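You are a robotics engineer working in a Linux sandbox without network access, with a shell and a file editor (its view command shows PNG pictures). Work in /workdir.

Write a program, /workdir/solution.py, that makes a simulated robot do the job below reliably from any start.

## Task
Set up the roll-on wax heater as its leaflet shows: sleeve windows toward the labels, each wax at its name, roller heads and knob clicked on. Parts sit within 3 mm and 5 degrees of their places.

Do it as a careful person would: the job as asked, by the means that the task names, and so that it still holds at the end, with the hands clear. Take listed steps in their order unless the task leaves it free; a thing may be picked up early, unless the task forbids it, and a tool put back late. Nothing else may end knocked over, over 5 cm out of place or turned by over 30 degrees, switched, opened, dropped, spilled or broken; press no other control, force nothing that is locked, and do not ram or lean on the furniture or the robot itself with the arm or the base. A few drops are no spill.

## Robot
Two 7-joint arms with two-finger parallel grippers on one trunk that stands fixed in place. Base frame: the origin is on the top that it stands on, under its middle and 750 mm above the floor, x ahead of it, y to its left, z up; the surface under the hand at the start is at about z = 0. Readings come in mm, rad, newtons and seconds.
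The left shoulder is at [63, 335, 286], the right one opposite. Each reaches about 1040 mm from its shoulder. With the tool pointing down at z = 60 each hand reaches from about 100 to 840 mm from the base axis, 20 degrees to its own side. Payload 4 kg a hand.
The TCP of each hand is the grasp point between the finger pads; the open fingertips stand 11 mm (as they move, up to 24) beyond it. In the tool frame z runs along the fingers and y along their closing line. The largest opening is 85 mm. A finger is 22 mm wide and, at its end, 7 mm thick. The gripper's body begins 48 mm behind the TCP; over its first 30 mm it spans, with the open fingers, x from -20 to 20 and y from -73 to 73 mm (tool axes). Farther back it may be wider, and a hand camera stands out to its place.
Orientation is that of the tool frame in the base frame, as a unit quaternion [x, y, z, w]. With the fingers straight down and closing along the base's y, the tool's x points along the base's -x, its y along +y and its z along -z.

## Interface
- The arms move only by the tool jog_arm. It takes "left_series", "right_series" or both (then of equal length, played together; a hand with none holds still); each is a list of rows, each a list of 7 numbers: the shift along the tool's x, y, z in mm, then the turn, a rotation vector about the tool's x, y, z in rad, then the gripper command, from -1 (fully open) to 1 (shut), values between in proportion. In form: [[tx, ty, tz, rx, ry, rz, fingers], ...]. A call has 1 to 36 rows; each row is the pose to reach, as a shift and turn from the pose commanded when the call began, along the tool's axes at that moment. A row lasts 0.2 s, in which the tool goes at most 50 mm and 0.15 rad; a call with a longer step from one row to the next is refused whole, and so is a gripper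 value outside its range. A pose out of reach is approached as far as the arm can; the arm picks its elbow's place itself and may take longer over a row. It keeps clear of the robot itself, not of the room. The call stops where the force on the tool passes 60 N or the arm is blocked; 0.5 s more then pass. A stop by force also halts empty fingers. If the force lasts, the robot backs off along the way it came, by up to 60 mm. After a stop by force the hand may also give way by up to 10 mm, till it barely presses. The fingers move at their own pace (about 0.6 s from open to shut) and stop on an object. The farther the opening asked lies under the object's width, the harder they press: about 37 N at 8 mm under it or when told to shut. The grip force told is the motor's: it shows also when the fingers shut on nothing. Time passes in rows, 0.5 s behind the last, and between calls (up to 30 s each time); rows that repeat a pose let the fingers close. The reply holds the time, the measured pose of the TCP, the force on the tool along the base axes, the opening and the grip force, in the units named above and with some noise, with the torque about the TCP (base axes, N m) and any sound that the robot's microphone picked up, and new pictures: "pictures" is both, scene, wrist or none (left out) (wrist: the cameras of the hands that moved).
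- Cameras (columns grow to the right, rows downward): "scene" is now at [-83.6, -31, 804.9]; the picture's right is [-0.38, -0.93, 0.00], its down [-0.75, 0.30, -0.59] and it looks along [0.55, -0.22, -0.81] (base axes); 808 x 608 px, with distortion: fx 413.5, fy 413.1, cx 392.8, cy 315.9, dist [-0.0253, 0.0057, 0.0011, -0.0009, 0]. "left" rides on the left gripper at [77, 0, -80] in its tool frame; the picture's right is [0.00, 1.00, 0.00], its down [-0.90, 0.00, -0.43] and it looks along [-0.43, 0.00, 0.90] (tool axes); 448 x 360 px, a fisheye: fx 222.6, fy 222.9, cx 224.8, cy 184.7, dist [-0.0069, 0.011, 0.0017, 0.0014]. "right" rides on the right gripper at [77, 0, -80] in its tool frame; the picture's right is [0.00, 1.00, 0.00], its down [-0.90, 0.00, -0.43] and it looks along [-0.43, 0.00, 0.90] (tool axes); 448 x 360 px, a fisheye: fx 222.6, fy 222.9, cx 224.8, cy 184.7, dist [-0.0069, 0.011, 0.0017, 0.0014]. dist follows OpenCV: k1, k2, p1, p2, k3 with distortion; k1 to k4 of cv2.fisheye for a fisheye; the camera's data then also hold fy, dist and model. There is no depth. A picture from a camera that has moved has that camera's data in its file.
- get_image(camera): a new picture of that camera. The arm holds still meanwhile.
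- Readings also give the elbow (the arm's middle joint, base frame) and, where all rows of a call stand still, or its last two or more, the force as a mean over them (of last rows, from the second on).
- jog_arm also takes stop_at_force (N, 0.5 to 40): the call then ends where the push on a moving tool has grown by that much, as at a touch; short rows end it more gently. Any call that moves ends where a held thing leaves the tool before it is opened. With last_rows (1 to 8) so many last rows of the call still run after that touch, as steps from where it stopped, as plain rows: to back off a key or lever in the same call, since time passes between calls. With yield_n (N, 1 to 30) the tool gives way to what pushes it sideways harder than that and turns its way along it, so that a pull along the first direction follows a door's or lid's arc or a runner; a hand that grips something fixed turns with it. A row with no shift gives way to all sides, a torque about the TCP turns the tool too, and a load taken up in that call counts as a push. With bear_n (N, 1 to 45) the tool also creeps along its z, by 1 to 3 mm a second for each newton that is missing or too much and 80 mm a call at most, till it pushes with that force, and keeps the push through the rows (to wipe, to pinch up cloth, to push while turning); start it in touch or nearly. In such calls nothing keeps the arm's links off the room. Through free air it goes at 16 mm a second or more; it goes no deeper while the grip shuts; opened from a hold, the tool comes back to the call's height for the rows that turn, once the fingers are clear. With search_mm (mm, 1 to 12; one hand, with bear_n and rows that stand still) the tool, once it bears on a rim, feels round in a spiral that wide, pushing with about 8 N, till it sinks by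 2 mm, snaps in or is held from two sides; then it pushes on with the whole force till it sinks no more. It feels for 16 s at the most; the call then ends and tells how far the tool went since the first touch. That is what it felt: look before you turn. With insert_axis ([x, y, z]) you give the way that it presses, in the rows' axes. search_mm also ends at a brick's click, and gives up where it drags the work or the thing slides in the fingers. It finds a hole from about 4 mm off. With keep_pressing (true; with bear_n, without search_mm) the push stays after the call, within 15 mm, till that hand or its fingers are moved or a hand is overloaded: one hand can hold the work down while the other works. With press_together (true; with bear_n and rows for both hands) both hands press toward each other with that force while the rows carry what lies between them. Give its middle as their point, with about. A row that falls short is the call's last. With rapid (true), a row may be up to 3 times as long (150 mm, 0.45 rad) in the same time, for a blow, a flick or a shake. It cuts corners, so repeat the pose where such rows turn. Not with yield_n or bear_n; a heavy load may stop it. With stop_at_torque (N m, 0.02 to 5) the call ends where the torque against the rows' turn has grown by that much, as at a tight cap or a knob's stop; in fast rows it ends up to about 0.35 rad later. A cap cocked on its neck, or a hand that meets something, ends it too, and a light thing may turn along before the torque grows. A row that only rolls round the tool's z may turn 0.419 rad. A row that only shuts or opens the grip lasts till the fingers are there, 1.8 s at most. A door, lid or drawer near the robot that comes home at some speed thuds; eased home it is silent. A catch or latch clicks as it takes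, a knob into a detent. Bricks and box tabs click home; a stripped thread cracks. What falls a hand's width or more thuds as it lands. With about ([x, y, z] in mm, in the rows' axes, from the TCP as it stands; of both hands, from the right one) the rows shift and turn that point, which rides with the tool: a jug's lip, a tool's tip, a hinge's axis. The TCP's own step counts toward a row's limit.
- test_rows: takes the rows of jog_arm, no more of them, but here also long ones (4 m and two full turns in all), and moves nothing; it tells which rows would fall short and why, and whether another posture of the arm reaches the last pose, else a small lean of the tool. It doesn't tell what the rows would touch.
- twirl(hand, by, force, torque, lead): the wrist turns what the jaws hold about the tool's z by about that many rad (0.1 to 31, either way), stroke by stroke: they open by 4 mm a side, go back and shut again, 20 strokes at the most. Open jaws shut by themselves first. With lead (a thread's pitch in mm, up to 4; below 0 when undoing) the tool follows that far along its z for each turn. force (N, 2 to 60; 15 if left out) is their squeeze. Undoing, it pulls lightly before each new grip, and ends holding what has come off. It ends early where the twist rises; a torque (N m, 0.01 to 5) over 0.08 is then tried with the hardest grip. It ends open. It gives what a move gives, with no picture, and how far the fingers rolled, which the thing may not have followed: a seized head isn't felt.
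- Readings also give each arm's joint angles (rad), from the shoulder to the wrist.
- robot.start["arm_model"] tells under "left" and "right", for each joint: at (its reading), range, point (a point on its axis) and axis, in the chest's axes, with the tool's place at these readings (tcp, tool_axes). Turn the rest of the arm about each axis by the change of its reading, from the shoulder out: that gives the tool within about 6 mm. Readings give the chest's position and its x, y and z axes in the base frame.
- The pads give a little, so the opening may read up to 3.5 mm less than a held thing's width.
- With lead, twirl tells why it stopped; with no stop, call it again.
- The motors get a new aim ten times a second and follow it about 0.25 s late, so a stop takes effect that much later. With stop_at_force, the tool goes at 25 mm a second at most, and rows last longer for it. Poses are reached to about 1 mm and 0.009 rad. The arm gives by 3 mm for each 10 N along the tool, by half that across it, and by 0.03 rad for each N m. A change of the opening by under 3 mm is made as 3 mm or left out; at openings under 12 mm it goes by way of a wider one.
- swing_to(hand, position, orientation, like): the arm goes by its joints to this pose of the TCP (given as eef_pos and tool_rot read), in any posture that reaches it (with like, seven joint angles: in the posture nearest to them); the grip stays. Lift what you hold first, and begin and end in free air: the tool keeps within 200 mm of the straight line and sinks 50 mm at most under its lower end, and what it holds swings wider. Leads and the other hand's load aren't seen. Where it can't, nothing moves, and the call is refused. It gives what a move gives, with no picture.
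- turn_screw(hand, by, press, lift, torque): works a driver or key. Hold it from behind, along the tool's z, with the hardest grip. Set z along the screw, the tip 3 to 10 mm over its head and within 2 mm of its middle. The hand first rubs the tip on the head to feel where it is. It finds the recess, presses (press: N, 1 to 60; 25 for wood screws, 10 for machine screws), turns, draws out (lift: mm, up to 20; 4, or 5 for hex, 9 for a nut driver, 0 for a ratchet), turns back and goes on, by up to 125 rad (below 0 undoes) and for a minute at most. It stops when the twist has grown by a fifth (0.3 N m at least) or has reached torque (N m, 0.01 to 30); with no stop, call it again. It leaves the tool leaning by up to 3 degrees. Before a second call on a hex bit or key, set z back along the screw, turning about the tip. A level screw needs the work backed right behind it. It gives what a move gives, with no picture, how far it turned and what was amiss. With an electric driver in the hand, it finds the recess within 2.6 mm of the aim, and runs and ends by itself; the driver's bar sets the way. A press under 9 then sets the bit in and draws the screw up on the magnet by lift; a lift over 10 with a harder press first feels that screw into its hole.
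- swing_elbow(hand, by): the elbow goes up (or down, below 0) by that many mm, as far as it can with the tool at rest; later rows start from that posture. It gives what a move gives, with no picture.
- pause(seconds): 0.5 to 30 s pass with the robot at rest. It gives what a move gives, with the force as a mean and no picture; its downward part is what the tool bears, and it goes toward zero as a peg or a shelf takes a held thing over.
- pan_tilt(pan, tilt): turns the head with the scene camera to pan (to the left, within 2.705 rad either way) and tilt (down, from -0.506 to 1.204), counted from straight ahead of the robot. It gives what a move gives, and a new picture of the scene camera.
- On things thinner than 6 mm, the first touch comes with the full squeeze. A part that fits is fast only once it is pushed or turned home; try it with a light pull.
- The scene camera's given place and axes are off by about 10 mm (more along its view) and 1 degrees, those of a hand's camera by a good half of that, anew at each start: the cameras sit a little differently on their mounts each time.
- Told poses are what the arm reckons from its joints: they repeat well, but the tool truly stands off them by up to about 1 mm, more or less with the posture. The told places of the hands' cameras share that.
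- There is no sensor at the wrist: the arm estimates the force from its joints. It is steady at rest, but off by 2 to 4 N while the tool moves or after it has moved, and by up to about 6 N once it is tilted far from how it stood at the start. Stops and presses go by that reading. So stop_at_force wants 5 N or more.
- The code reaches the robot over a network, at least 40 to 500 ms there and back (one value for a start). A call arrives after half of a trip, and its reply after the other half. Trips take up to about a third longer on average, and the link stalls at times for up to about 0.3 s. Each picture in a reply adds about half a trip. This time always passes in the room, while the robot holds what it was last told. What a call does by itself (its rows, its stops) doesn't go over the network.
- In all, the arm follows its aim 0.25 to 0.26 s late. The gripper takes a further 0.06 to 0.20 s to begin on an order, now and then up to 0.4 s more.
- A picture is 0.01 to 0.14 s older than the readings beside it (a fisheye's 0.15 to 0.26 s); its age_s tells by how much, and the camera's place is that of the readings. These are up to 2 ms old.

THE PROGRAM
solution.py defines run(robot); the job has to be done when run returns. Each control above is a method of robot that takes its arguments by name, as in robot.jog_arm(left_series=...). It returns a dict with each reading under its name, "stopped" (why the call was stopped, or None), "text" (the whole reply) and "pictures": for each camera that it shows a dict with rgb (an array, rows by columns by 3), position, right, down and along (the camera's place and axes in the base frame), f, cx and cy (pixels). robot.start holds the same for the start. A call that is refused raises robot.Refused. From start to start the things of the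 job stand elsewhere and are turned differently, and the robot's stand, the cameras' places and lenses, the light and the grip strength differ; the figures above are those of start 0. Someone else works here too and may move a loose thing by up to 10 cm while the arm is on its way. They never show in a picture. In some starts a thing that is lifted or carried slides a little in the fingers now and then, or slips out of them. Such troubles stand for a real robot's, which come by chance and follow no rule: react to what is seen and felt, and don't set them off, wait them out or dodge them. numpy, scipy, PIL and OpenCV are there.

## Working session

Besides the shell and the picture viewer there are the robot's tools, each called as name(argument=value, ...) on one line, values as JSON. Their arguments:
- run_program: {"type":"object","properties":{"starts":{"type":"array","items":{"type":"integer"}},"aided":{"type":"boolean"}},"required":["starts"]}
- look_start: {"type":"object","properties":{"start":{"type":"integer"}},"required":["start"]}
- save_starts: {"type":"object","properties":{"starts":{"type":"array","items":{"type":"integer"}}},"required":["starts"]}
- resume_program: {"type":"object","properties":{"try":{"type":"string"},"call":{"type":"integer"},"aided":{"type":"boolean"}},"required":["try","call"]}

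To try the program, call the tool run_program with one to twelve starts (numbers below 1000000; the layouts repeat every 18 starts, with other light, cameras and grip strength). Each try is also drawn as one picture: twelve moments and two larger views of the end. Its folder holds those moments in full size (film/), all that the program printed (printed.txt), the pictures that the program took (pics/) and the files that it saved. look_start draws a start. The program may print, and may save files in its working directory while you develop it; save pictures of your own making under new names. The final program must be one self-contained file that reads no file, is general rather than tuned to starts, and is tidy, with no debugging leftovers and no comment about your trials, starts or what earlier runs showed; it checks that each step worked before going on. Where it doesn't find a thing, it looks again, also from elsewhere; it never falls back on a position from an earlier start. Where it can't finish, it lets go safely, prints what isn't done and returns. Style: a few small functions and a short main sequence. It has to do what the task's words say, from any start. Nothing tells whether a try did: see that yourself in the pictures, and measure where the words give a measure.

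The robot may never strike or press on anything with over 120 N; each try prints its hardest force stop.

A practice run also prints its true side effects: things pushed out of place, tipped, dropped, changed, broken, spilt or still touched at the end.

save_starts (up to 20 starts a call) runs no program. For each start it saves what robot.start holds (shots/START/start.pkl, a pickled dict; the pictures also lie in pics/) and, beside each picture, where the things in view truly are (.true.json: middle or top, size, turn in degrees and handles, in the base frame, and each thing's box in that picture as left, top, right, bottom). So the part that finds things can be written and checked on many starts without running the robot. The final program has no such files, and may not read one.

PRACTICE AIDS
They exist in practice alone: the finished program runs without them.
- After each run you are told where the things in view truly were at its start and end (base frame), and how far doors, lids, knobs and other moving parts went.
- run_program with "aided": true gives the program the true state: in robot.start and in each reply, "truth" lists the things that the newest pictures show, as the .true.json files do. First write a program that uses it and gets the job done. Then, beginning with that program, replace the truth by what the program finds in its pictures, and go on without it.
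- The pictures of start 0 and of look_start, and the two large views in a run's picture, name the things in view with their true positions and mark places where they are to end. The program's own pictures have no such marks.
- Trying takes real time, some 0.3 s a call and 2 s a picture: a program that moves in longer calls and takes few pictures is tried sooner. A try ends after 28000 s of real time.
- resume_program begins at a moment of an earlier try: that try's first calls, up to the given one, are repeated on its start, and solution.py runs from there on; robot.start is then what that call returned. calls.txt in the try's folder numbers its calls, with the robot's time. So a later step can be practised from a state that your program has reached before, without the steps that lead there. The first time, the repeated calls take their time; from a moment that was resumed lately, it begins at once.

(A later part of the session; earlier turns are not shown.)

```bash
cd /workdir && cat src/e_bench.py
```

```text
# ---------------------------------------------------------------- the bench: what lies where, and ways through it

def slab(height):
    return block((-2000, 2000), (-2000, 2000), (-200, height))[None]


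def solids(things):
    return np.concatenate([NOTHING, *(thing.blocks for thing in things)])


def room(arm, poses, hand, fixed):
    """How far the arm stays from the fixed blocks at each pose; far below zero where it cannot get there."""
    gaps, reached = np.full(len(poses), -999.), arm.strain(poses) < 1
    if reached.any():
        gaps[reached] = clearance(arm.blocks(poses[reached], hand), fixed)
    return gaps


class Bench:
    """What is known of the things on the table, and the moves and looks that keep clear of them."""

    def __init__(self, robot):
        self.robot = robot
        self.arms = [Arm(robot, side) for side in ("left", "right")]    # the one nearer the dock comes first
        self.dock = self.board = self.leaflet = None
        self.loose, self.seated, self.failed_grips = [], [], []
        self.headroom = 280             # hands travel above this, for what has not been seen
        self.random = np.random.default_rng(0)

    def things(self, *but):
        return [thing for thing in (self.dock, self.leaflet, *self.seated, *self.loose) if thing and thing not in but]

    def blockers(self, *but):
        """What may hide a thing from a camera."""
        return np.concatenate([TRUNK, grown(solids(thing for thing in self.things(*but) if thing.score), -1)])

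    def obstacles(self, arm, *but):
        other = self.arms[arm is self.arms[0]]
        resting_arm = other.blocks(other.pose[None], hand_blocks(OPEN, 24))[0] if other.parked else NOTHING
        return np.concatenate([TRUNK, resting_arm, solids(self.things(arm.load, *but))])

    def ground(self, point):
        """The height of the board or the table under a point."""
        return BOARD_TOP * (abs(place(inv(self.board.pose), point)) < self.board.shape.size / 2)[:2].all()

    def route(self, arm, goal, gap):
        """A free path to the goal: up, across (by a detour if need be) and down; None if there is none."""
        hand = hand_blocks(max(gap, arm.gap), fingertip(min(gap, arm.gap)))
        hand = np.concatenate([hand, arm.grip @ arm.load.shape.blocks]) if arm.load else hand
        fixed = np.concatenate([self.obstacles(arm), slab(0)])
        above = np.concatenate([fixed, slab(self.headroom - 12)])

        def way_out(T, height):
            margin = min(room(arm, T[None], hand, fixed)[0] - 2, 10)
            for step in (0 * X, -70 * T[:3, 2], *(60 * np.array([np.cos(a), np.sin(a), .3]) for a in np.arange(8) * PI / 4)):
                aside = pose(step) @ T
                path = np.concatenate([[T], sweep(T, aside)[:99 * step.any()], sweep(aside, arm.aloft(aside, height))])
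                if room(arm, path[-1:], hand, above)[0] > 12 and room(arm, path, hand, fixed).min() > margin:
                    return path
            return None

        detours = [arm.shoulder + r * np.array([np.cos(a), np.sin(a), 0]) for r in (300, 420, 540)
                   for a in np.arange(-5, 6) * .4]
        options = []
        for height in range(140, 460, 30):
            up, down = way_out(arm.pose, height), way_out(goal, height)
            for long_way in (False, True) if up is not None and down is not None else ():
                across, rows = sweep(up[-1], down[-1], long_way), len(up) + len(down) + height / 30
                options.append((rows + len(across), up, across, None, down))
                for spot in detours:
                    via = across[len(across) // 2].copy()
                    via[:2, 3] = spot[:2]
                    length = (norm(via - up[-1]) + norm(down[-1] - via)) / 30
                    options.append((rows + max(length, len(across)) + 4, up, across, via, down))
        for _, up, across, via, down in sorted(options, key=lambda option: option[0]):
            if via is not None:
                across = np.concatenate([sweep(up[-1], via), sweep(via, down[-1])])
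            if room(arm, across, hand, above).min() > 12:
                return np.concatenate([up[1:], up[-1:], across, down[::-1]])
        return None

    def go(self, arm, goal, gap=None):
        arm.untwist()
        path = self.route(arm, goal, arm.gap if gap is None else gap)
        if path is None:
            raise Trouble(f"the {arm.side} arm finds no free way")
        arm.follow(path, gap)

    def view(self, arm, target, distance, direction=-Z, *but):
        """Looks at a point from about this distance and direction; None where the arm cannot get to do that."""
        arm.untwist()
        leans = [0 * X] + [a * np.array([np.cos(b), np.sin(b), 0]) for a in (.2, .4, .6) for b in np.arange(8) * PI / 4]
        turns = (pose(turn=leans)[:, None] @ pose(turn=np.arange(24)[:, None] * PI / 12 * Z) @ DOWN).reshape(-1, 4, 4)
        farther = np.array([1, 1.12, 1.25, 1.45, 1.8])
        poses = np.concatenate([pose(target) @ turns @ pose(-EYE - k * distance * GAZE) for k in farther])
        cost = (3 * norm(poses[:, :3, :3] @ GAZE - unit(direction), axis=1) + np.arccos(-poses[:, 2, 2].clip(-1, 1))
                + .12 * abs(arm.posture(poses)[3] - arm.posture(arm.pose)[3]) + np.repeat(2.5 * farther, len(turns)))
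        poses = poses[np.argsort(cost + arm.strain(poses) ** 2)]
        poses = poses[(arm.strain(poses) < .85) & (poses[:, 2, 3] > self.headroom + 10)][:900]
        poses = poses[~crossed_by(poses[:, :3] @ np.r_[EYE, 1], target, self.blockers(*but)).any(0)]
        fixed = np.concatenate([self.obstacles(arm), slab(self.headroom - 15)])
        for goal in poses[room(arm, poses, hand_blocks(OPEN, fingertip(OPEN)), fixed) > 15][:6]:
            path = self.route(arm, goal, arm.gap if arm.load else OPEN)
            if path is not None:
                arm.follow(path, None if arm.load else OPEN)
                return arm.look()
        return None

    def views(self, arm, target, distance, heading, count, *but, slant=.6):
        """Looks at a point from so many sides, the first time toward the heading."""
        directions = (place(pose(turn=2 * PI * k / count * Z), unit(heading * (1, 1, 0))) for k in range(count))
        views = [self.view(arm, target, distance, slant * direction - Z, *but) for direction in directions]
        return [view for view in views if view]

    def scene(self, target):
        """The head camera's view of a point."""
        out = target - self.robot.start["pictures"]["scene"]["position"]
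        reply = self.robot.pan_tilt(pan=float(np.arctan2(out[1], out[0])),
                                    tilt=float(np.clip(np.arctan2(-out[2], norm(out[:2])), .5, 1.2)))
        return View(reply["pictures"]["scene"])

    def use(self, arm):
        """Gets the other arm out of the way, and this one's camera calibrated."""
        self.arms[arm is self.arms[0]].park()
        if not arm.calibrated:
            views = self.views(arm, self.dock.middle, 330, self.dock.pose[:3, 0], 3, self.dock, slant=.4)
            calibrate(arm, self.dock, views, self.blockers(self.dock))
            calibrate(arm, self.dock, views + self.close_views_of_dock(arm), self.blockers(self.dock))
            arm.calibrated = True
        return arm

    def close_views_of_dock(self, arm):
        T = self.dock.pose
        views = [self.view(arm, place(T, np.array([x, 0, 30])), 200, T[:3, :3] @ direction, self.dock)
                 for x, direction in ((-60, (.4, 0, -1)), (0, (0, .5, -1)), (60, (-.4, 0, -1)), (0, (0, -.3, -1)))]
        return [view for view in views if view]


# ---------------------------------------------------------------- finding things

SURE, LIKELY = .55, .45                 # scores from which a part counts as seen, and as worth a closer look
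LOOKALIKES = [("head", "cover"), WAXES]


def find_large(kind, views, middle, radius, blockers, least):
    """The dock or the board as the views show it; None where they do not."""
    shape, found = SHAPES[kind], []
    doubt, reaches = (20, 20, 8 if kind == "dock" else 1, .01, .01, .2), (8, 6, 5, 4, 3, 2, 2, 2)
    for T in Plan(views, middle, radius, blockers).peaks(shape, raised(np.eye(4), BOARD_TOP * (kind == "dock")), 5):
        T, support = fit(shape, T, views, blockers, doubt, reaches)
        if kind == "dock":              # judged view by view, for the camera may not be calibrated yet
            support = np.concatenate([fit(shape, T, [view], blockers, doubt, reaches)[1] for view in views])
        found.append(Thing(kind, T, views, score(support)))
    return max((thing for thing in found if thing.score > least), key=lambda thing: thing.score, default=None)


def find_dock(bench):
    """Finds the dock with the head camera, then with the nearer hand, whose camera is calibrated on it."""
    for heading in (0, -.9, .9, -.45, .45, -1.7, 1.7):
        for arm in bench.arms:
            arm.park()
        ahead = 450 * np.array([np.cos(heading), np.sin(heading), 0])
        dock = bench.dock = find_large("dock", [bench.scene(ahead)], ahead, 700, NOTHING, .55)
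        if dock:
            bench.arms.sort(key=lambda arm: norm(arm.shoulder - dock.middle))
            views = bench.views(bench.arms[0], dock.middle, 370, dock.pose[:3, :3] @ (1, heading, 0), 3, dock, slant=.36)
            bench.dock = find_large("dock", views, dock.middle, 200, TRUNK, .6)
        if bench.dock:
            return calibrate(bench.arms[0], bench.dock, views, TRUNK)
    raise Trouble("the dock is not to be seen")


def survey(bench, arm, shift=(0, 0), height=380):
    """Views from above, all round the dock."""
    ring = [(220, 160), (440, 160), (440, -160), (220, -160), (0, -160), (-220, -160), (-440, -160), (-440, 160), (-220, 160)]
    views = [bench.view(arm, place(bench.dock.pose, np.r_[np.add(spot, shift), 60]), height - 60) for spot in ring]
    return [view for view in views if view]


def adopt(bench, found, least):
    """Adds the parts that show well enough and take up no room that something else has."""
    for thing in found:
        body, core = (grown(thing.blocks[None, :1], -by) for by in (6, 99))
        free = min(clearance(body, bench.blockers(bench.leaflet))[0], clearance(core, bench.blockers())[0]) > 0
        if free and thing.score > least and thing.middle[2] > 0:
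            bench.loose.append(thing)


def missing(bench):
    """The kinds of the parts that have not been seen for sure, one entry for each part."""
    sure = [thing.kind for thing in bench.seated + bench.loose if thing.score > SURE]
    return [kind for kind in PARTS for _ in range((1 if kind in ("knob", *WAXES) else 3) - sure.count(kind))]


def take_stock(bench):
    """Finds the dock, the leaflet, the board and the loose parts."""
    find_dock(bench)
    arm, dock = bench.arms[0], bench.dock
    views = dock.views + survey(bench, arm)
    where = Plan(views[:3], dock.middle, 600, TRUNK).leaflet()
    if where is None:
        where = Plan(views + [bench.scene(dock.middle)], dock.middle, 700, TRUNK).leaflet()
    if where is None:
        raise Trouble("the leaflet is not to be seen, so the hands cannot be kept clear of it")
    bench.leaflet, bench.headroom = Thing("leaflet", where, score=1.), 125
    calibrate(arm, dock, views + bench.close_views_of_dock(arm), bench.blockers(dock))
    arm.calibrated = True
    bench.board = (find_large("board", views, dock.middle, 300, bench.blockers(), .35)
                   or find_large("board", survey(bench, arm, (60, 0), 300), dock.middle, 300, bench.blockers(), .2))
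    if not bench.board:
        raise Trouble("the board is not to be seen")
    plan = Plan(views, dock.middle, 620, bench.blockers())
    adopt(bench, locate(plan, missing(bench), RESTS, 4), LIKELY)


def search_from_head(bench, step, least):
    """Looks for a step's part with the head camera, whose place is set right by the dock."""
    dock = bench.dock
    for arm in bench.arms:
        arm.park()
    for x in (-200, 200):
        view = bench.scene(place(dock.pose, x * X))
        seen, _ = fit(dock.shape, dock.pose, [view], bench.blockers(dock), (20, 20, 20, .02, .02, .02), (12, 9, 7, 5, 3, 2, 2))
        view.told = dock.pose @ inv(seen) @ view.told
        adopt(bench, locate(Plan([view], dock.middle, 700, bench.blockers()), [step.kind] * 3, RESTS, 4), least)


def search_on_heater(bench, step, least):
    """Looks whether a step's part has fallen into its seat, or onto the dock or what stands in it."""
    heater = [bench.dock, *bench.seated]
    views = bench.views(bench.use(bench.arms[0]), bench.dock.middle + 60 * Z, 280, bench.dock.pose[:3, 1], 4, *heater, slant=.4)
    if not views:
        return
    part = settle(Thing(step.kind, step.goal), views, bench.blockers())
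    if part.score > SURE and norm(part.middle - place(step.goal, part.shape.middle)) < step.depth + 10:
        part.holders = step.holders
        return bench.loose.append(part)
    plan = Plan(views, bench.dock.middle, 200, bench.blockers())
    for top in {round(place(thing.pose, thing.shape.points)[:, 2].max() / 6) * 6 for thing in heater}:
        adopt(bench, locate(plan, [step.kind], RESTS, top), least)


def search_all_round(bench, step, least):
    """Looks for a step's part with a hand camera, from other places than before."""
    views = survey(bench, bench.use(bench.arms[0]), bench.random.uniform(-90, 90, 2), 300)
    adopt(bench, locate(Plan(views, bench.dock.middle, 700, bench.blockers()), [step.kind] * 3, RESTS, 4), least)


def inspect(bench, part, least):
    """Looks at a part from close by; where it is not as thought, finds out what lies around there.

    Gives the part as it now lies, or None.
    """
    arm = bench.use(bench.arms[0])
    lost, spot = not part.score, part.middle
    if lost:
        bench.loose.remove(part)
        spot = spot * (1, 1, 0) + 30 * Z
        views = bench.views(arm, spot, 280, arm.shoulder - spot, 3, bench.dock, *bench.seated, slant=.4)
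    else:
        side = part.pose[:3, 1 if abs(part.pose[2, 1]) < .7 else 0]
        views = bench.views(arm, spot, 180, side * np.sign(side @ (spot - arm.pose[:3, 3]) + 1e-6), 2, part)
        bench.loose.remove(part)
        if views and settle(part, views, bench.blockers()).score > least:
            rivals = [settle(Thing(kind, part.pose), views, bench.blockers())
                      for group in LOOKALIKES if part.kind in group for kind in group if kind != part.kind]
            best = max([part, *rivals], key=lambda thing: thing.score)
            lay_flat(best, bench.ground(best.middle), bench.blockers())
            bench.loose.append(best)
            return best if best is part else None
        views += bench.views(arm, spot, 280, np.cross(Z, side), 2, slant=.4)
    if views:
        for near in [thing for thing in bench.loose if norm((thing.middle - spot)[:2]) < 200]:
            if settle(near, best_views(views, near, bench.blockers(near)) or near.views, bench.blockers(near)).score < LIKELY:
                bench.loose.remove(near)
        plan = Plan(views, spot, 230, bench.blockers())
        kinds = list(dict.fromkeys([part.kind, *missing(bench)]))
        adopt(bench, locate(plan, kinds, RESTS, 4), least - .05)
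    return None
```

```bash
cd /workdir && cat src/f_plan.py
```

```text
# ---------------------------------------------------------------- choosing how to hold and carry a part

HOLDS = {"knob": ((10,), (6, 3, 0)),    # where on a part's axis the fingers aim, and how far their tips go past that
         "sleeve": ((72, 82, 44, 16, 6), (10, 4, -2, -8, -14)),
         **{wax: ((91, 70, 51, 30, 12), (10, 4, -2, -8, -14)) for wax in WAXES},
         "head": ((6,), (4.3, 2, 0, -2, -4)),
         "cover": ((12,), (7, 4, 1, -2))}
BACK_OFF = 50                           # a hand comes to a part, and leaves it, along its fingers from this far
HOVER = 45                              # a part is brought this high over its holder before it is lined up
Move = namedtuple("Move", "cost arm skew grip width opening end release seats")


@cache
def grips(kind):
    """All ways to hold a part: the tool's poses in its frame, the widths held, and a cost for poor holds."""
    shape, (anchors, depths) = SHAPES[kind], HOLDS[kind]
    yaws = np.arange(0, 2 * PI, PI / 12 if kind == "knob" else PI / 2)
    yaw, pitch, anchor, depth = np.array(list(product(yaws, np.arange(24) * PI / 12, anchors, depths))).T
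    widths = np.where(abs(np.cos(yaw)) > .5, *shape.size[1::-1]).round() if kind != "knob" else 0 * yaw + 30
    tips = pose(anchor[:, None] * Z, yaw[:, None] * Z) @ pose(turn=pitch[:, None] * Y) @ DOWN @ pose(depth[:, None] * Z)
    pad = np.array([(x, 0, -z, 1) for x in np.arange(-10, 11, 2) for z in np.arange(1, 36, 2)]).T
    area = 4 * (abs(inv(shape.blocks[0]) @ tips @ pad)[:, :3].max(1) < 1).sum(1)
    palm = clearance(tips[:, None] @ block((-20, 20), (-40, 40), (-120, -48)), shape.blocks)
    good = (area > 80) & (palm > 0)
    cost = 1 - np.minimum(area / 450, 1) + .02 * (depths[0] - depth) + .4 * (widths > shape.size[1] + 1)
    return (tips @ pose(-fingertip(widths)[:, None] * Z))[good], widths[good], cost[good]


def skewed(part, skew):
    """The pose of a part after the closing fingers have turned it on the spot by this angle."""
    return pose(part.middle, skew * Z) @ pose(-part.middle) @ part.pose


def access(bench, arm, part, poses, widths, holders=(), skew=0.):
    """What it costs to open and shut the fingers on a part at each pose, and how wide they may open there."""
    spans = widths * np.cos(skew) + (part.shape.size[:2].sum() - widths) * abs(np.sin(skew))
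    cost, opening = np.full(len(poses), np.inf), spans + 8
    fixed = bench.obstacles(arm, part, *holders)
    floor = np.concatenate([slab(0), solids([*holders, bench.board])])
    ways = [poses @ pose(-back * Z) for back in (0, BACK_OFF / 2, BACK_OFF)]
    strain = np.max([arm.strain(way) for way in (*ways, raised(poses, 25))], 0)
    possible = (poses[:, 2, 2] < -.45) & (abs(poses[:, 2, 1]) < .65) & (strain < .93) & (opening < OPEN)
    for (width, span), spare in product(set(zip(widths, spans)), (9, 20)):
        which, gap = np.flatnonzero(possible & (widths == width)), min(span + spare, OPEN)
        hand = hand_blocks(gap, fingertip(width))
        which = which[room(arm, poses[which], hand, floor) > 1.4]
        gaps = np.min([room(arm, way[which], hand, fixed) for way in ways], 0)
        new = np.where(gaps > 2, .5 * (spare < 20) + 12 / gaps.clip(1) ** 1.5, np.inf)
        opening[which] = np.where(new < cost[which], gap, opening[which])
        cost[which] = np.minimum(new, cost[which])
    return cost + 1.5 * np.arccos(-poses[:, 2, 2].clip(-1, 1)) ** 2 + strain ** 2 + 6 * abs(skew), opening


def cloth_under(part, poses, widths):
    """For each pose, how much of the place for the open fingertips shows the colour of the towel."""
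    tips = np.array([(x, side, 25, 1) for x in (-12, 12) for side in (-1, 1)], float)
    points = np.einsum("nij,nkj->nki", poses[:, :3], tips * np.c_[0 * widths + 1, widths / 2 + 12, np.ones((len(widths), 2))][:, None])
    shown = [cv2.remap(view.colours[COLOURS.index("teal")], np.float32(view.project(points)), None, cv2.INTER_NEAREST)
             for view in part.views]
    return np.min(shown, 0).mean(1) / 255


def failed_before(bench, poses):
    """For each pose, how often a grip much like it has failed."""
    return sum((abs(poses[:, :3, 1] @ T[:3, 1]) > .9) & (poses[:, :3, 2] @ T[:3, 2] > .95)
               & (norm(poses[:, :3, 3] - T[:3, 3], axis=1) < 20) for T in bench.failed_grips)


def resting_places(bench, part, turns):
    """Poses in which the part could be set down on free parts of the board, turned in these ways."""
    board, shape = bench.board.pose, part.shape
    spots = np.array([(x, y, BOARD_TOP) for x in range(-340, 341, 20) for y in range(-60, 61, 15)])
    level = raised(board, -board[2, 3])
    others = np.concatenate([TRUNK, solids(bench.things(part))])
    free = clearance((level @ pose(spots))[:, None] @ block((-1, 1), (-1, 1), (2, 110)), others, 110)
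    worth = free - .25 * abs(norm((place(level, spots) - bench.arms[0].shoulder)[:, :2], axis=1) - 450)
    poses = []
    for turn, yaw in product(turns, np.arange(12) * PI / 6):
        rest = pose(turn=yaw * Z) @ resting(shape, turn, 0)
        spread = abs((rest @ shape.blocks[0])[:2, :3]).sum(1)
        left = np.where((free > 30) & (abs(spots[:, :2]) + spread < bench.board.shape.size[:2] / 2 - 10).all(1), worth, -np.inf)
        for _ in range(6):
            if np.isfinite(left).any():
                spot = spots[left.argmax()]
                poses.append(level @ pose(spot) @ rest)
                left[norm(spots - spot, axis=1) < 70] = -np.inf
    poses = np.reshape(poses, (-1, 4, 4))
    return poses[clearance(poses[:, None] @ shape.blocks, others) > 12]


def moves(bench, arm, part, where, skew, ends, step):
    """The ways for an arm to take a part from where it lies to each of the ends; with a step, into its seat."""
    holds, widths, cost = grips(part.kind)
    chosen = (holds[:, 2, 2] < (-.95 if step else 1)) & (widths < (part.shape.size[1] + 1 if skew else OPEN))
    holds, widths, cost = holds[chosen], widths[chosen], cost[chosen]
    taking, openings = access(bench, arm, part, where @ holds, widths, part.holders, skew)
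    cost = cost + taking + 1.5 * failed_before(bench, where @ holds)
    if where is part.pose and part.views:
        cost += 4 * cloth_under(part, where @ holds, widths)
    if step:
        cost += 8 * (1 + holds[:, 2, 2])
    end, hold = (index.ravel() for index in np.meshgrid(np.arange(len(ends)), np.argsort(cost)[:np.isfinite(cost).sum()]))
    poses = ends[end] @ holds[hold]
    rough = cost[hold] + 1.5 * np.arccos(-poses[:, 2, 2].clip(-1, 1)) ** 2 + arm.strain(poses) ** 2
    rough[(poses[:, 2, 2] > -.45) | (arm.strain(poses) > .93)] = np.inf
    best = np.argsort(rough)[:min(np.isfinite(rough).sum(), 4000)]
    end, hold, poses = end[best], hold[best], poses[best]
    leaving, releases = access(bench, arm, part, poses, widths[hold], step.holders if step else ())
    if step:
        leaving[arm.strain(raised(poses, step.depth + HOVER)) > .93] = np.inf
    total, found = cost[hold] + leaving, {}
    for i in np.argsort(total)[:np.isfinite(total).sum()]:
        found.setdefault(end[i], Move(total[i], arm, skew, holds[hold[i]], widths[hold[i]], openings[hold[i]],
                                      ends[end[i]], releases[i], bool(step)))
    return list(found.values())


def plan_move(bench, arms, part, where, step, stops, skew=0.):
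    """The first of the moves that take a part to its seat with so many stops to set it down; None if there are none."""
    if stops:
        turns = RESTS[:1] if stops == 1 else [*RESTS, -PI / 2 * X, -PI / 2 * Y]
        ends = resting_places(bench, part, turns)
    else:
        ends = step.goal @ pose(turn=step.turns[:, None] * Z)
    options = [move for arm in arms for move in moves(bench, arm, part, where, skew, ends, None if stops else step)]
    options.sort(key=lambda move: move.cost)
    if not stops:
        return next(iter(options), None)
    scored = []
    for move in options[::len(options) // 40 + 1][:40 // stops]:
        onward = plan_move(bench, arms, part, move.end, step, stops - 1)
        if onward:
            scored.append(move._replace(cost=move.cost + onward.cost))
        if len(scored) > 3:
            break
    return min(scored, key=lambda move: move.cost, default=None)


def choose_move(bench, part, step):
    """A move that brings a part on its way: with few stops, with ease, and with the nearer arm if it can."""
    skews = (.2, -.2, .35, -.35, .5, -.5) if abs(part.pose[2, 2]) > .99 and not part.holders else ()
    ways = [(1, 0, 0), (1, 1, 0), (1, 2, 0), *((1, 1, skew) for skew in skews), (2, 0, 0), (2, 1, 0), (2, 2, 0), (2, 3, 0)]
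    best = None
    for count, stops, skew in ways:
        if best and best.cost < 4 + 3 * stops + 8 * (count - 1) + 6 * abs(skew):
            continue
        move = plan_move(bench, bench.arms[:count], part, skewed(part, skew) if skew else part.pose, step, stops, skew)
        if move:
            move = move._replace(cost=move.cost + stops + 3 * (count - 1))
            best = min(best or move, move, key=lambda option: option.cost)
    return best
```

```bash
cd /workdir && cat src/g_job.py; cat dev/log.py; cat build.sh
```

```text
# ---------------------------------------------------------------- taking and putting

def move_with_dock(bench, where):
    shift = where @ inv(bench.dock.pose)
    for thing in (bench.dock, *bench.seated):
        thing.pose = shift @ thing.pose


def track_dock(bench, arm, views):
    """Keeps the dock and what sits in it where the views show them; if it has gone from there, finds it anew."""
    dock, blockers = bench.dock, bench.blockers(bench.dock)
    T, support = fit(dock.shape, dock.pose, views, blockers, (3, 3, .1, .0005, .0005, .02))
    trace("dock", n=len(support), score=score(support), off=between(dock.pose, T))
    if len(support) < 40 or score(support) > .3:
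        return move_with_dock(bench, T)
    views = bench.views(arm, dock.middle, 350, dock.pose[:3, 0], 3, dock, *bench.seated, slant=.36)
    found = find_large("dock", views, dock.middle, 300, bench.blockers(dock, *bench.seated), .45)
    if found:
        move_with_dock(bench, found.pose)
    raise Trouble("the dock is not where it was")


def see_load(bench, arm, view):
    """Finds from a picture how the part sits in the fingers, for it may have slid."""
    part, blockers = arm.load, bench.blockers(arm.load)
    kept = fit(part.shape, part.pose, [view], blockers, (.8, .3, .8, .005, .012, .005), (3, 2, 2, 1.5), arm.pose)
    slides = product((0, -6, 6), (0, -7, 7, 14), (0, -.2, .2)) if score(kept[1]) < .6 else [(0, 0, 0)]
    slid = max((fit(part.shape, arm.pose @ pose((x, 0, z), turn * Y) @ arm.grip, [view], blockers,
                    (5, .3, 5, .005, .15, .005), (9, 6, 4, 3, 2, 2, 1.5), arm.pose) for x, z, turn in slides), key=merit)
    T, support = slid if score(slid[1]) > score(kept[1]) + .06 and merit(slid) > merit(kept) + 3 else kept
    trace("load", n=len(support), kept=score(kept[1]), slid=score(slid[1]), off=between(arm.pose, T @ inv(arm.grip)))
    if score(support) > .3:
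        part.pose, arm.grip = T, inv(arm.pose) @ T


def back_off(arm, gap):
    """Opens the fingers so wide and draws them back."""
    arm.load = None
    arm.jog([arm.pose], gap)
    arm.follow(sweep(arm.pose, arm.pose @ pose(-BACK_OFF * Z)))


def pick(bench, arm, part, move):
    """Takes a part, after a last look that it is still there."""
    bench.go(arm, skewed(part, move.skew) @ move.grip @ pose(-BACK_OFF * Z), move.opening)
    view = arm.look()
    T, support = fit(part.shape, part.pose, [view], bench.blockers(part), (1.5, 1.5, .5, .01, .01, .04))
    trace("pick", n=len(support), score=score(support), off=between(part.pose, T))
    if score(support) < .6 * part.score:
        part.score = 0
        raise Trouble(f"the {part.kind} is not where it was")
    part.pose = T
    goal = skewed(part, move.skew) @ move.grip
    arm.follow(sweep(arm.pose, goal @ pose(-(BACK_OFF - 10) * Z)))
    if arm.feel(goal, 9) and norm(arm.pose[:3, 3] - goal[:3, 3]) > 2.5:
        bench.failed_grips.append(goal)
        back_off(arm, move.opening)
        raise Trouble(f"the fingers met something on their way to the {part.kind}")
    arm.jog([arm.pose], move.width - 8)
    trace("shut", gap=arm.gap, off=between(goal, arm.pose))
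    if not -4 < arm.gap - move.width < 2.5 + 35 * abs(move.skew):
        felt = arm.gap
        bench.failed_grips.append(goal)
        back_off(arm, move.opening)
        raise Trouble(f"the fingers shut to {felt:.0f} mm, which is not the {part.kind}")
    arm.load, arm.grip = part, inv(move.grip)
    stuck = 1.5 * part.shape.size[2] * bool(part.holders)
    part.holders = []
    arm.follow(sweep(arm.pose, raised(arm.pose, 25 + min(stuck, 70))))


def set_down(bench, arm, end, release):
    """Sets the held part down so that it lies as in the pose end."""
    part = arm.load
    bench.go(arm, raised(end, 25) @ inv(arm.grip))
    see_load(bench, arm, arm.look())
    goal = end @ inv(arm.grip)
    arm.follow(sweep(arm.pose, raised(goal, 8)))
    touched = arm.feel(raised(goal, -20), 6, 1.5)
    trace("down", touched=touched, off=between(goal, arm.pose))
    if not touched:
        raise Trouble(f"nothing bears the {part.kind} where it was to be set down")
    part.views = []
    back_off(arm, release)


def put_aside(bench, arm):
    """Sets whatever the hand holds down on a free place, lying as nearly as may be as it does now."""
    part = arm.load
    turns = [Rotation.align_vectors(Z * np.sign(part.pose[2, axis] + 1e-6), np.eye(3)[axis])[0].as_rotvec()
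             for axis in np.argsort(-abs(part.pose[2, :3]))[:2]]
    for lift in (0, 5, 12):
        ends = raised(resting_places(bench, part, turns), lift)
        cost, releases = access(bench, arm, part, ends @ inv(arm.grip), np.full(len(ends), arm.gap))
        if np.isfinite(cost).any():
            return set_down(bench, arm, ends[cost.argmin()], releases[cost.argmin()])
    raise Trouble(f"there is no free place for the {part.kind}")


# ---------------------------------------------------------------- the steps of the leaflet

class Step:
    """One part to be seated: where it goes in its holder, how deep it goes in, and how far of that it has to be pressed."""

    def __init__(self, name, kind, holder, offset, depth, tight=0):
        self.name, self.kind, self.holder, self.offset, self.depth, self.tight = name, kind, holder, offset, depth, tight
        self.turns = np.arange(0, 2 * PI, {"knob": PI / 6, "sleeve": 2 * PI}.get(kind, PI))    # that change nothing
        self.part = None

    @property
    def holders(self):
        """What lies under the part, from the dock up."""
        return [*self.holder.holders, self.holder.part] if isinstance(self.holder, Step) else [self.holder]

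    @property
    def goal(self):
        return self.holders[-1].pose @ pose(self.offset)

    def nearest(self, T):
        """Of the poses that count as seated, the one nearest to T."""
        return min(self.goal @ pose(turn=self.turns[:, None] * Z), key=lambda goal: norm(between(goal, T)[3:]))

    def holds(self, T, height=3):
        """Whether a part that is seen at T sits in this seat, or at most so much over it."""
        off = between(self.nearest(T), T)
        return norm(off[:2]) < 4.5 and -3 < off[2] < height and norm(off[3:]) < .09


def read_labels(dock):
    """The waxes in the order of the pockets, told by the colours of their labels."""
    def suits(x, wax):
        points = place(dock.pose, np.array([(x + dx, dy, 36.) for dx in range(-24, 25, 4) for dy in (-35, -19)]))
        return sum(cv2.remap(view.colours[COLOURS.index(wax)], np.float32(view.project(points[None])), None,
                             cv2.INTER_NEAREST).mean() for view in dock.views)

    return max(permutations(WAXES), key=lambda order: sum(map(suits, POCKETS, order)))


def leaflet_steps(dock):
    order = read_labels(dock)
    sleeves = [Step(f"{wax} sleeve", "sleeve", dock, (x, 8, 16), 20) for wax, x in zip(order, POCKETS)]
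    waxes = [Step(f"{wax} cartridge", wax, sleeve, (0, 0, 10), 78) for wax, sleeve in zip(order, sleeves)]
    heads = [Step(f"{wax.kind} roller head", "head", wax, (0, 0, 102), 8, tight=6) for wax in waxes]
    covers = [Step(f"{wax} cover", "cover", head, (0, 0, 12), 17) for wax, head in zip(order, heads)]
    return [Step("knob", "knob", dock, (128, 4, 36), 11, tight=3), *sleeves, *waxes, *heads, *covers]


def line_up(bench, arm, step, height):
    """Looks at the held part and its holder, and brings the part this high over it; gives the tool's pose at the seat."""
    view, holder = arm.look(), step.holders[-1]
    see_load(bench, arm, view)
    track_dock(bench, arm, [view])
    if holder is not bench.dock:
        T, support = fit(holder.shape, holder.pose, [view], bench.blockers(holder), (1.2, 1.2, .05, .0005, .0005, .015))
        trace("holder", n=len(support), score=score(support), off=between(holder.pose, T))
        holder.pose = T
    goal = step.nearest(arm.load.pose) @ inv(arm.grip)
    hand = hand_blocks(arm.gap + 8, fingertip(arm.gap))
    if room(arm, goal[None], hand, bench.obstacles(arm, *step.holders))[0] < 1:
        raise Trouble(f"the {step.kind} has slid so that the hand has no room at its seat")
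    arm.follow(sweep(arm.pose, raised(goal, step.depth + height)))
    return goal


def press(arm, stages):
    """Presses straight down, stage by stage (force, step) till a click is heard, and then once more."""
    for force, step in stages:
        arm.feel(raised(arm.pose, -12 - force / 1.5), force, step)
        trace("press", force=force, z=arm.pose[2, 3], clicked=arm.clicked)
        if arm.clicked:
            arm.feel(raised(arm.pose, -25), 22, 1.5)
            trace("press", force=0, z=arm.pose[2, 3], clicked=arm.clicked)
            return


def insert(bench, arm, step, goal, attempt):
    """Lowers the held part into its holder, feeling for the opening if it meets the rim; tells whether it went in."""
    def over():
        return arm.pose[2, 3] - goal[2, 3]

    arm.clicked = False
    arm.feel(raised(goal, -8), 8, 2 if step.depth < 30 else 3)
    trace("touch", over=over(), off=between(goal, arm.pose))
    if over() > step.tight + (2 if attempt % 2 else 3.5):
        arm.jog([arm.pose], bear_n=15, search_mm=3 + attempt, insert_axis=(-arm.pose[2, :3]).tolist())
        trace("spiral", over=over(), off=between(goal, arm.pose), why=str(arm.reply["stopped"])[29:80])
        if step.tight + 2 < over() < step.depth - 8:
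            arm.feel(raised(arm.pose, -over() - 12), 15, 3)
    if step.tight and over() < step.tight + 3.5:
        press(arm, ((26, 1.3), (40, 1.3)))
    see_load(bench, arm, arm.look())
    height = arm.load.pose[2, 3] - step.goal[2, 3]
    trace("in", over=height, clicked=arm.clicked)
    return arm.clicked or height < (step.tight + .8 if step.tight else 3.5)


def seat(bench, arm, step, move):
    """Brings the held part over its holder, puts it in and lets go."""
    part = arm.load
    bench.go(arm, raised(move.end, step.depth + HOVER) @ inv(arm.grip))
    for attempt in range(4):
        line_up(bench, arm, step, 14)
        if insert(bench, arm, step, line_up(bench, arm, step, 5), attempt):
            part.pose, part.holders = step.nearest(part.pose), step.holders
            return back_off(arm, move.release)
        arm.follow(sweep(arm.pose, raised(arm.pose, step.goal[2, 3] + step.depth + 30 - part.pose[2, 3])))
    raise Trouble(f"the {step.name} does not go in")


def press_on_top(bench, arm, step, part):
    """Clicks a part home with the shut fingertips."""
    top = place(part.pose, part.shape.points)[:, 2].max() - part.pose[2, 3]
    goal = step.nearest(part.pose) @ pose((top + fingertip(0)) * Z) @ pose(turn=np.arange(4)[:, None] * PI / 2 * Z) @ DOWN
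    goal = goal[np.argmin(arm.strain(goal) + (room(arm, goal, hand_blocks(0, 24), bench.obstacles(arm, part)) < 5))]
    bench.go(arm, raised(goal, 40), 0)
    arm.feel(raised(goal, -5), 8, 3)
    press(arm, ((30, 1.3), (40, 1.3), (40, 4)))
    arm.follow(sweep(arm.pose, raised(goal, BACK_OFF)))


def check_seat(bench, arm, step, part):
    """Looks from the labels' side whether a part sits as it should; where it does not, notes how it lies."""
    views = [arm.look(), bench.view(arm, part.middle, 190, .7 * bench.dock.pose[:3, 1] - Z, part, *step.holders)]
    views = [view for view in views if view]
    track_dock(bench, arm, views)
    seated = step.nearest(part.pose)
    part.pose = seated
    if step.kind == "sleeve":
        settle(part, views, bench.blockers(part))
    else:
        part.pose, support = fit(part.shape, seated, views, bench.blockers(part), (3, 3, 4, .05, .05, .1))
        part.score = score(support)
    off = between(seated, part.pose)
    trace("check", score=part.score, off=off)
    if part.score < .3 or not step.holds(part.pose):
        raise Trouble(f"the {step.name} does not show in its seat as it should")
    part.pose = seated @ pose((*off[:2].clip(-1.5, 1.5), 0), off[5].clip(-.02, .02) * Z)


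def find_part(bench, step):
    """The loose part for a step that is easiest to take, freshly seen from close by."""
    def ease(part):
        move = plan_move(bench, bench.arms[:1], part, part.pose, step, 0)
        return (move.cost if move else 20) + 10 * (part.score < SURE) - 50 * bool(part.holders)

    searches = [search_from_head, search_on_heater, search_all_round, search_from_head]
    for looks in range(14):
        lost = [part for part in bench.loose if not part.score]
        known = [part for part in bench.loose if part.kind == step.kind]
        if lost or known:
            part = inspect(bench, lost[0] if lost else min(known, key=ease), max(SURE - .015 * looks, LIKELY))
            trace("inspect", kind=step.kind, lost=bool(lost), found=part and (part.score, part.pose))
            if part:
                return part
        elif searches:
            searches.pop(0)(bench, step, LIKELY - .03 * (3 - len(searches)))
            trace("search", kind=step.kind, left=len(searches), things=[(t.kind, t.score, t.pose) for t in bench.loose if t.kind == step.kind])
    raise Trouble(f"no {step.kind} is to be seen")


def try_step(bench, step):
    """Brings a part one move nearer to its seat; once it is there, sees that it sits right."""
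    part, arm = find_part(bench, step), bench.arms[0]
    if not step.holds(part.pose, step.tight + 3):
        move = choose_move(bench, part, step)
        if not move:
            raise Trouble(f"the hands have no way to take the {part.kind}")
        trace("move", name=step.name, side=move.arm.side, cost=move.cost, seats=move.seats, skew=move.skew, grip=move.grip, end=move.end, part=part.pose)
        arm = bench.use(move.arm)
        pick(bench, arm, part, move)
        if not move.seats:
            return set_down(bench, arm, move.end, min(move.release - move.width + arm.gap, OPEN))
        seat(bench, arm, step, move)
    if step.tight and not arm.clicked:
        press_on_top(bench, arm, step, part)
    check_seat(bench, arm, step, part)
    if step.tight and not arm.clicked:
        print(f"No click was heard from the {step.name}, but it sits at its depth.")
    step.part, part.holders = part, step.holders
    bench.loose.remove(part)
    bench.seated.append(part)


def carry_out(bench, step):
    for arm in bench.arms:
        arm.clicked = False
    for _ in range(15):
        try:
            for arm in bench.arms:
                if arm.load:
                    put_aside(bench, arm)
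            try_step(bench, step)
        except (Trouble, bench.robot.Refused) as trouble:
            print(f"{step.name}: {trouble}")
        if step.part:
            return
    raise Trouble(f"the {step.name} could not be seated")


def clear_hands(bench):
    """Sets down what a hand still holds, and parks both arms."""
    for arm in bench.arms:
        try:
            if arm.load:
                put_aside(bench, arm)
            arm.park()
        except (Trouble, bench.robot.Refused) as trouble:
            print(f"The {arm.side} hand is not clear: {trouble}")


def run(robot):
    bench, steps = Bench(robot), []
    try:
        take_stock(bench)
        trace("stock", things=[(t.kind, t.score, t.pose) for t in bench.things() + [bench.board] if t], mount=bench.arms[0].mount)
        steps = leaflet_steps(bench.dock)
        for step in steps:
            carry_out(bench, step)
    except (Trouble, robot.Refused) as trouble:
        print(f"Stopped: {trouble}")
    clear_hands(bench)
    undone = [step.name for step in steps if not step.part] if steps else ["everything"]
    print("Not done: " + ", ".join(undone) if undone else "The heater is set up.")

import pickle as _pickle, time as _time
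_REC=[]
def trace(tag,**data):
    if _REC: _REC[0].note(tag,dict(data,call=_REC[0].n,cpu=_time.process_time()))
class _Rec:
    def __init__(s, robot):
        s._r=robot; s.start=robot.start; s.Refused=robot.Refused; s._f=open('log.pkl','wb'); s.n=0; s._dump(('start',{},robot.start)); _REC.append(s)
    def _dump(s,x):
        n,a,r=x
        if isinstance(r,dict):
            r=dict(r); r['pictures']={k:{**p,'rgb':cv2.imencode('.png',p['rgb'])[1]} for k,p in (r.get('pictures') or {}).items()}
        _pickle.dump((n,a,r),s._f); s._f.flush()
    def note(s,tag,data): _pickle.dump(('note',tag,data),s._f); s._f.flush()
    def __getattr__(s,n):
        def f(**a):
            s.n+=1
            try: r=getattr(s._r,n)(**a)
            except s.Refused as e:
                s._dump((n,a,str(e))); raise
            s._dump((n,a,r)); return r
        return f
_run=run
_print=print
def print(*a): _print(*a); trace('print',text=' '.join(map(str,a)))
def run(robot): return _run(_Rec(robot))
#!/bin/sh
cd /workdir && cat src/*.py dev/log.py > solution.py && python3 -m py_compile solution.py && echo built
```

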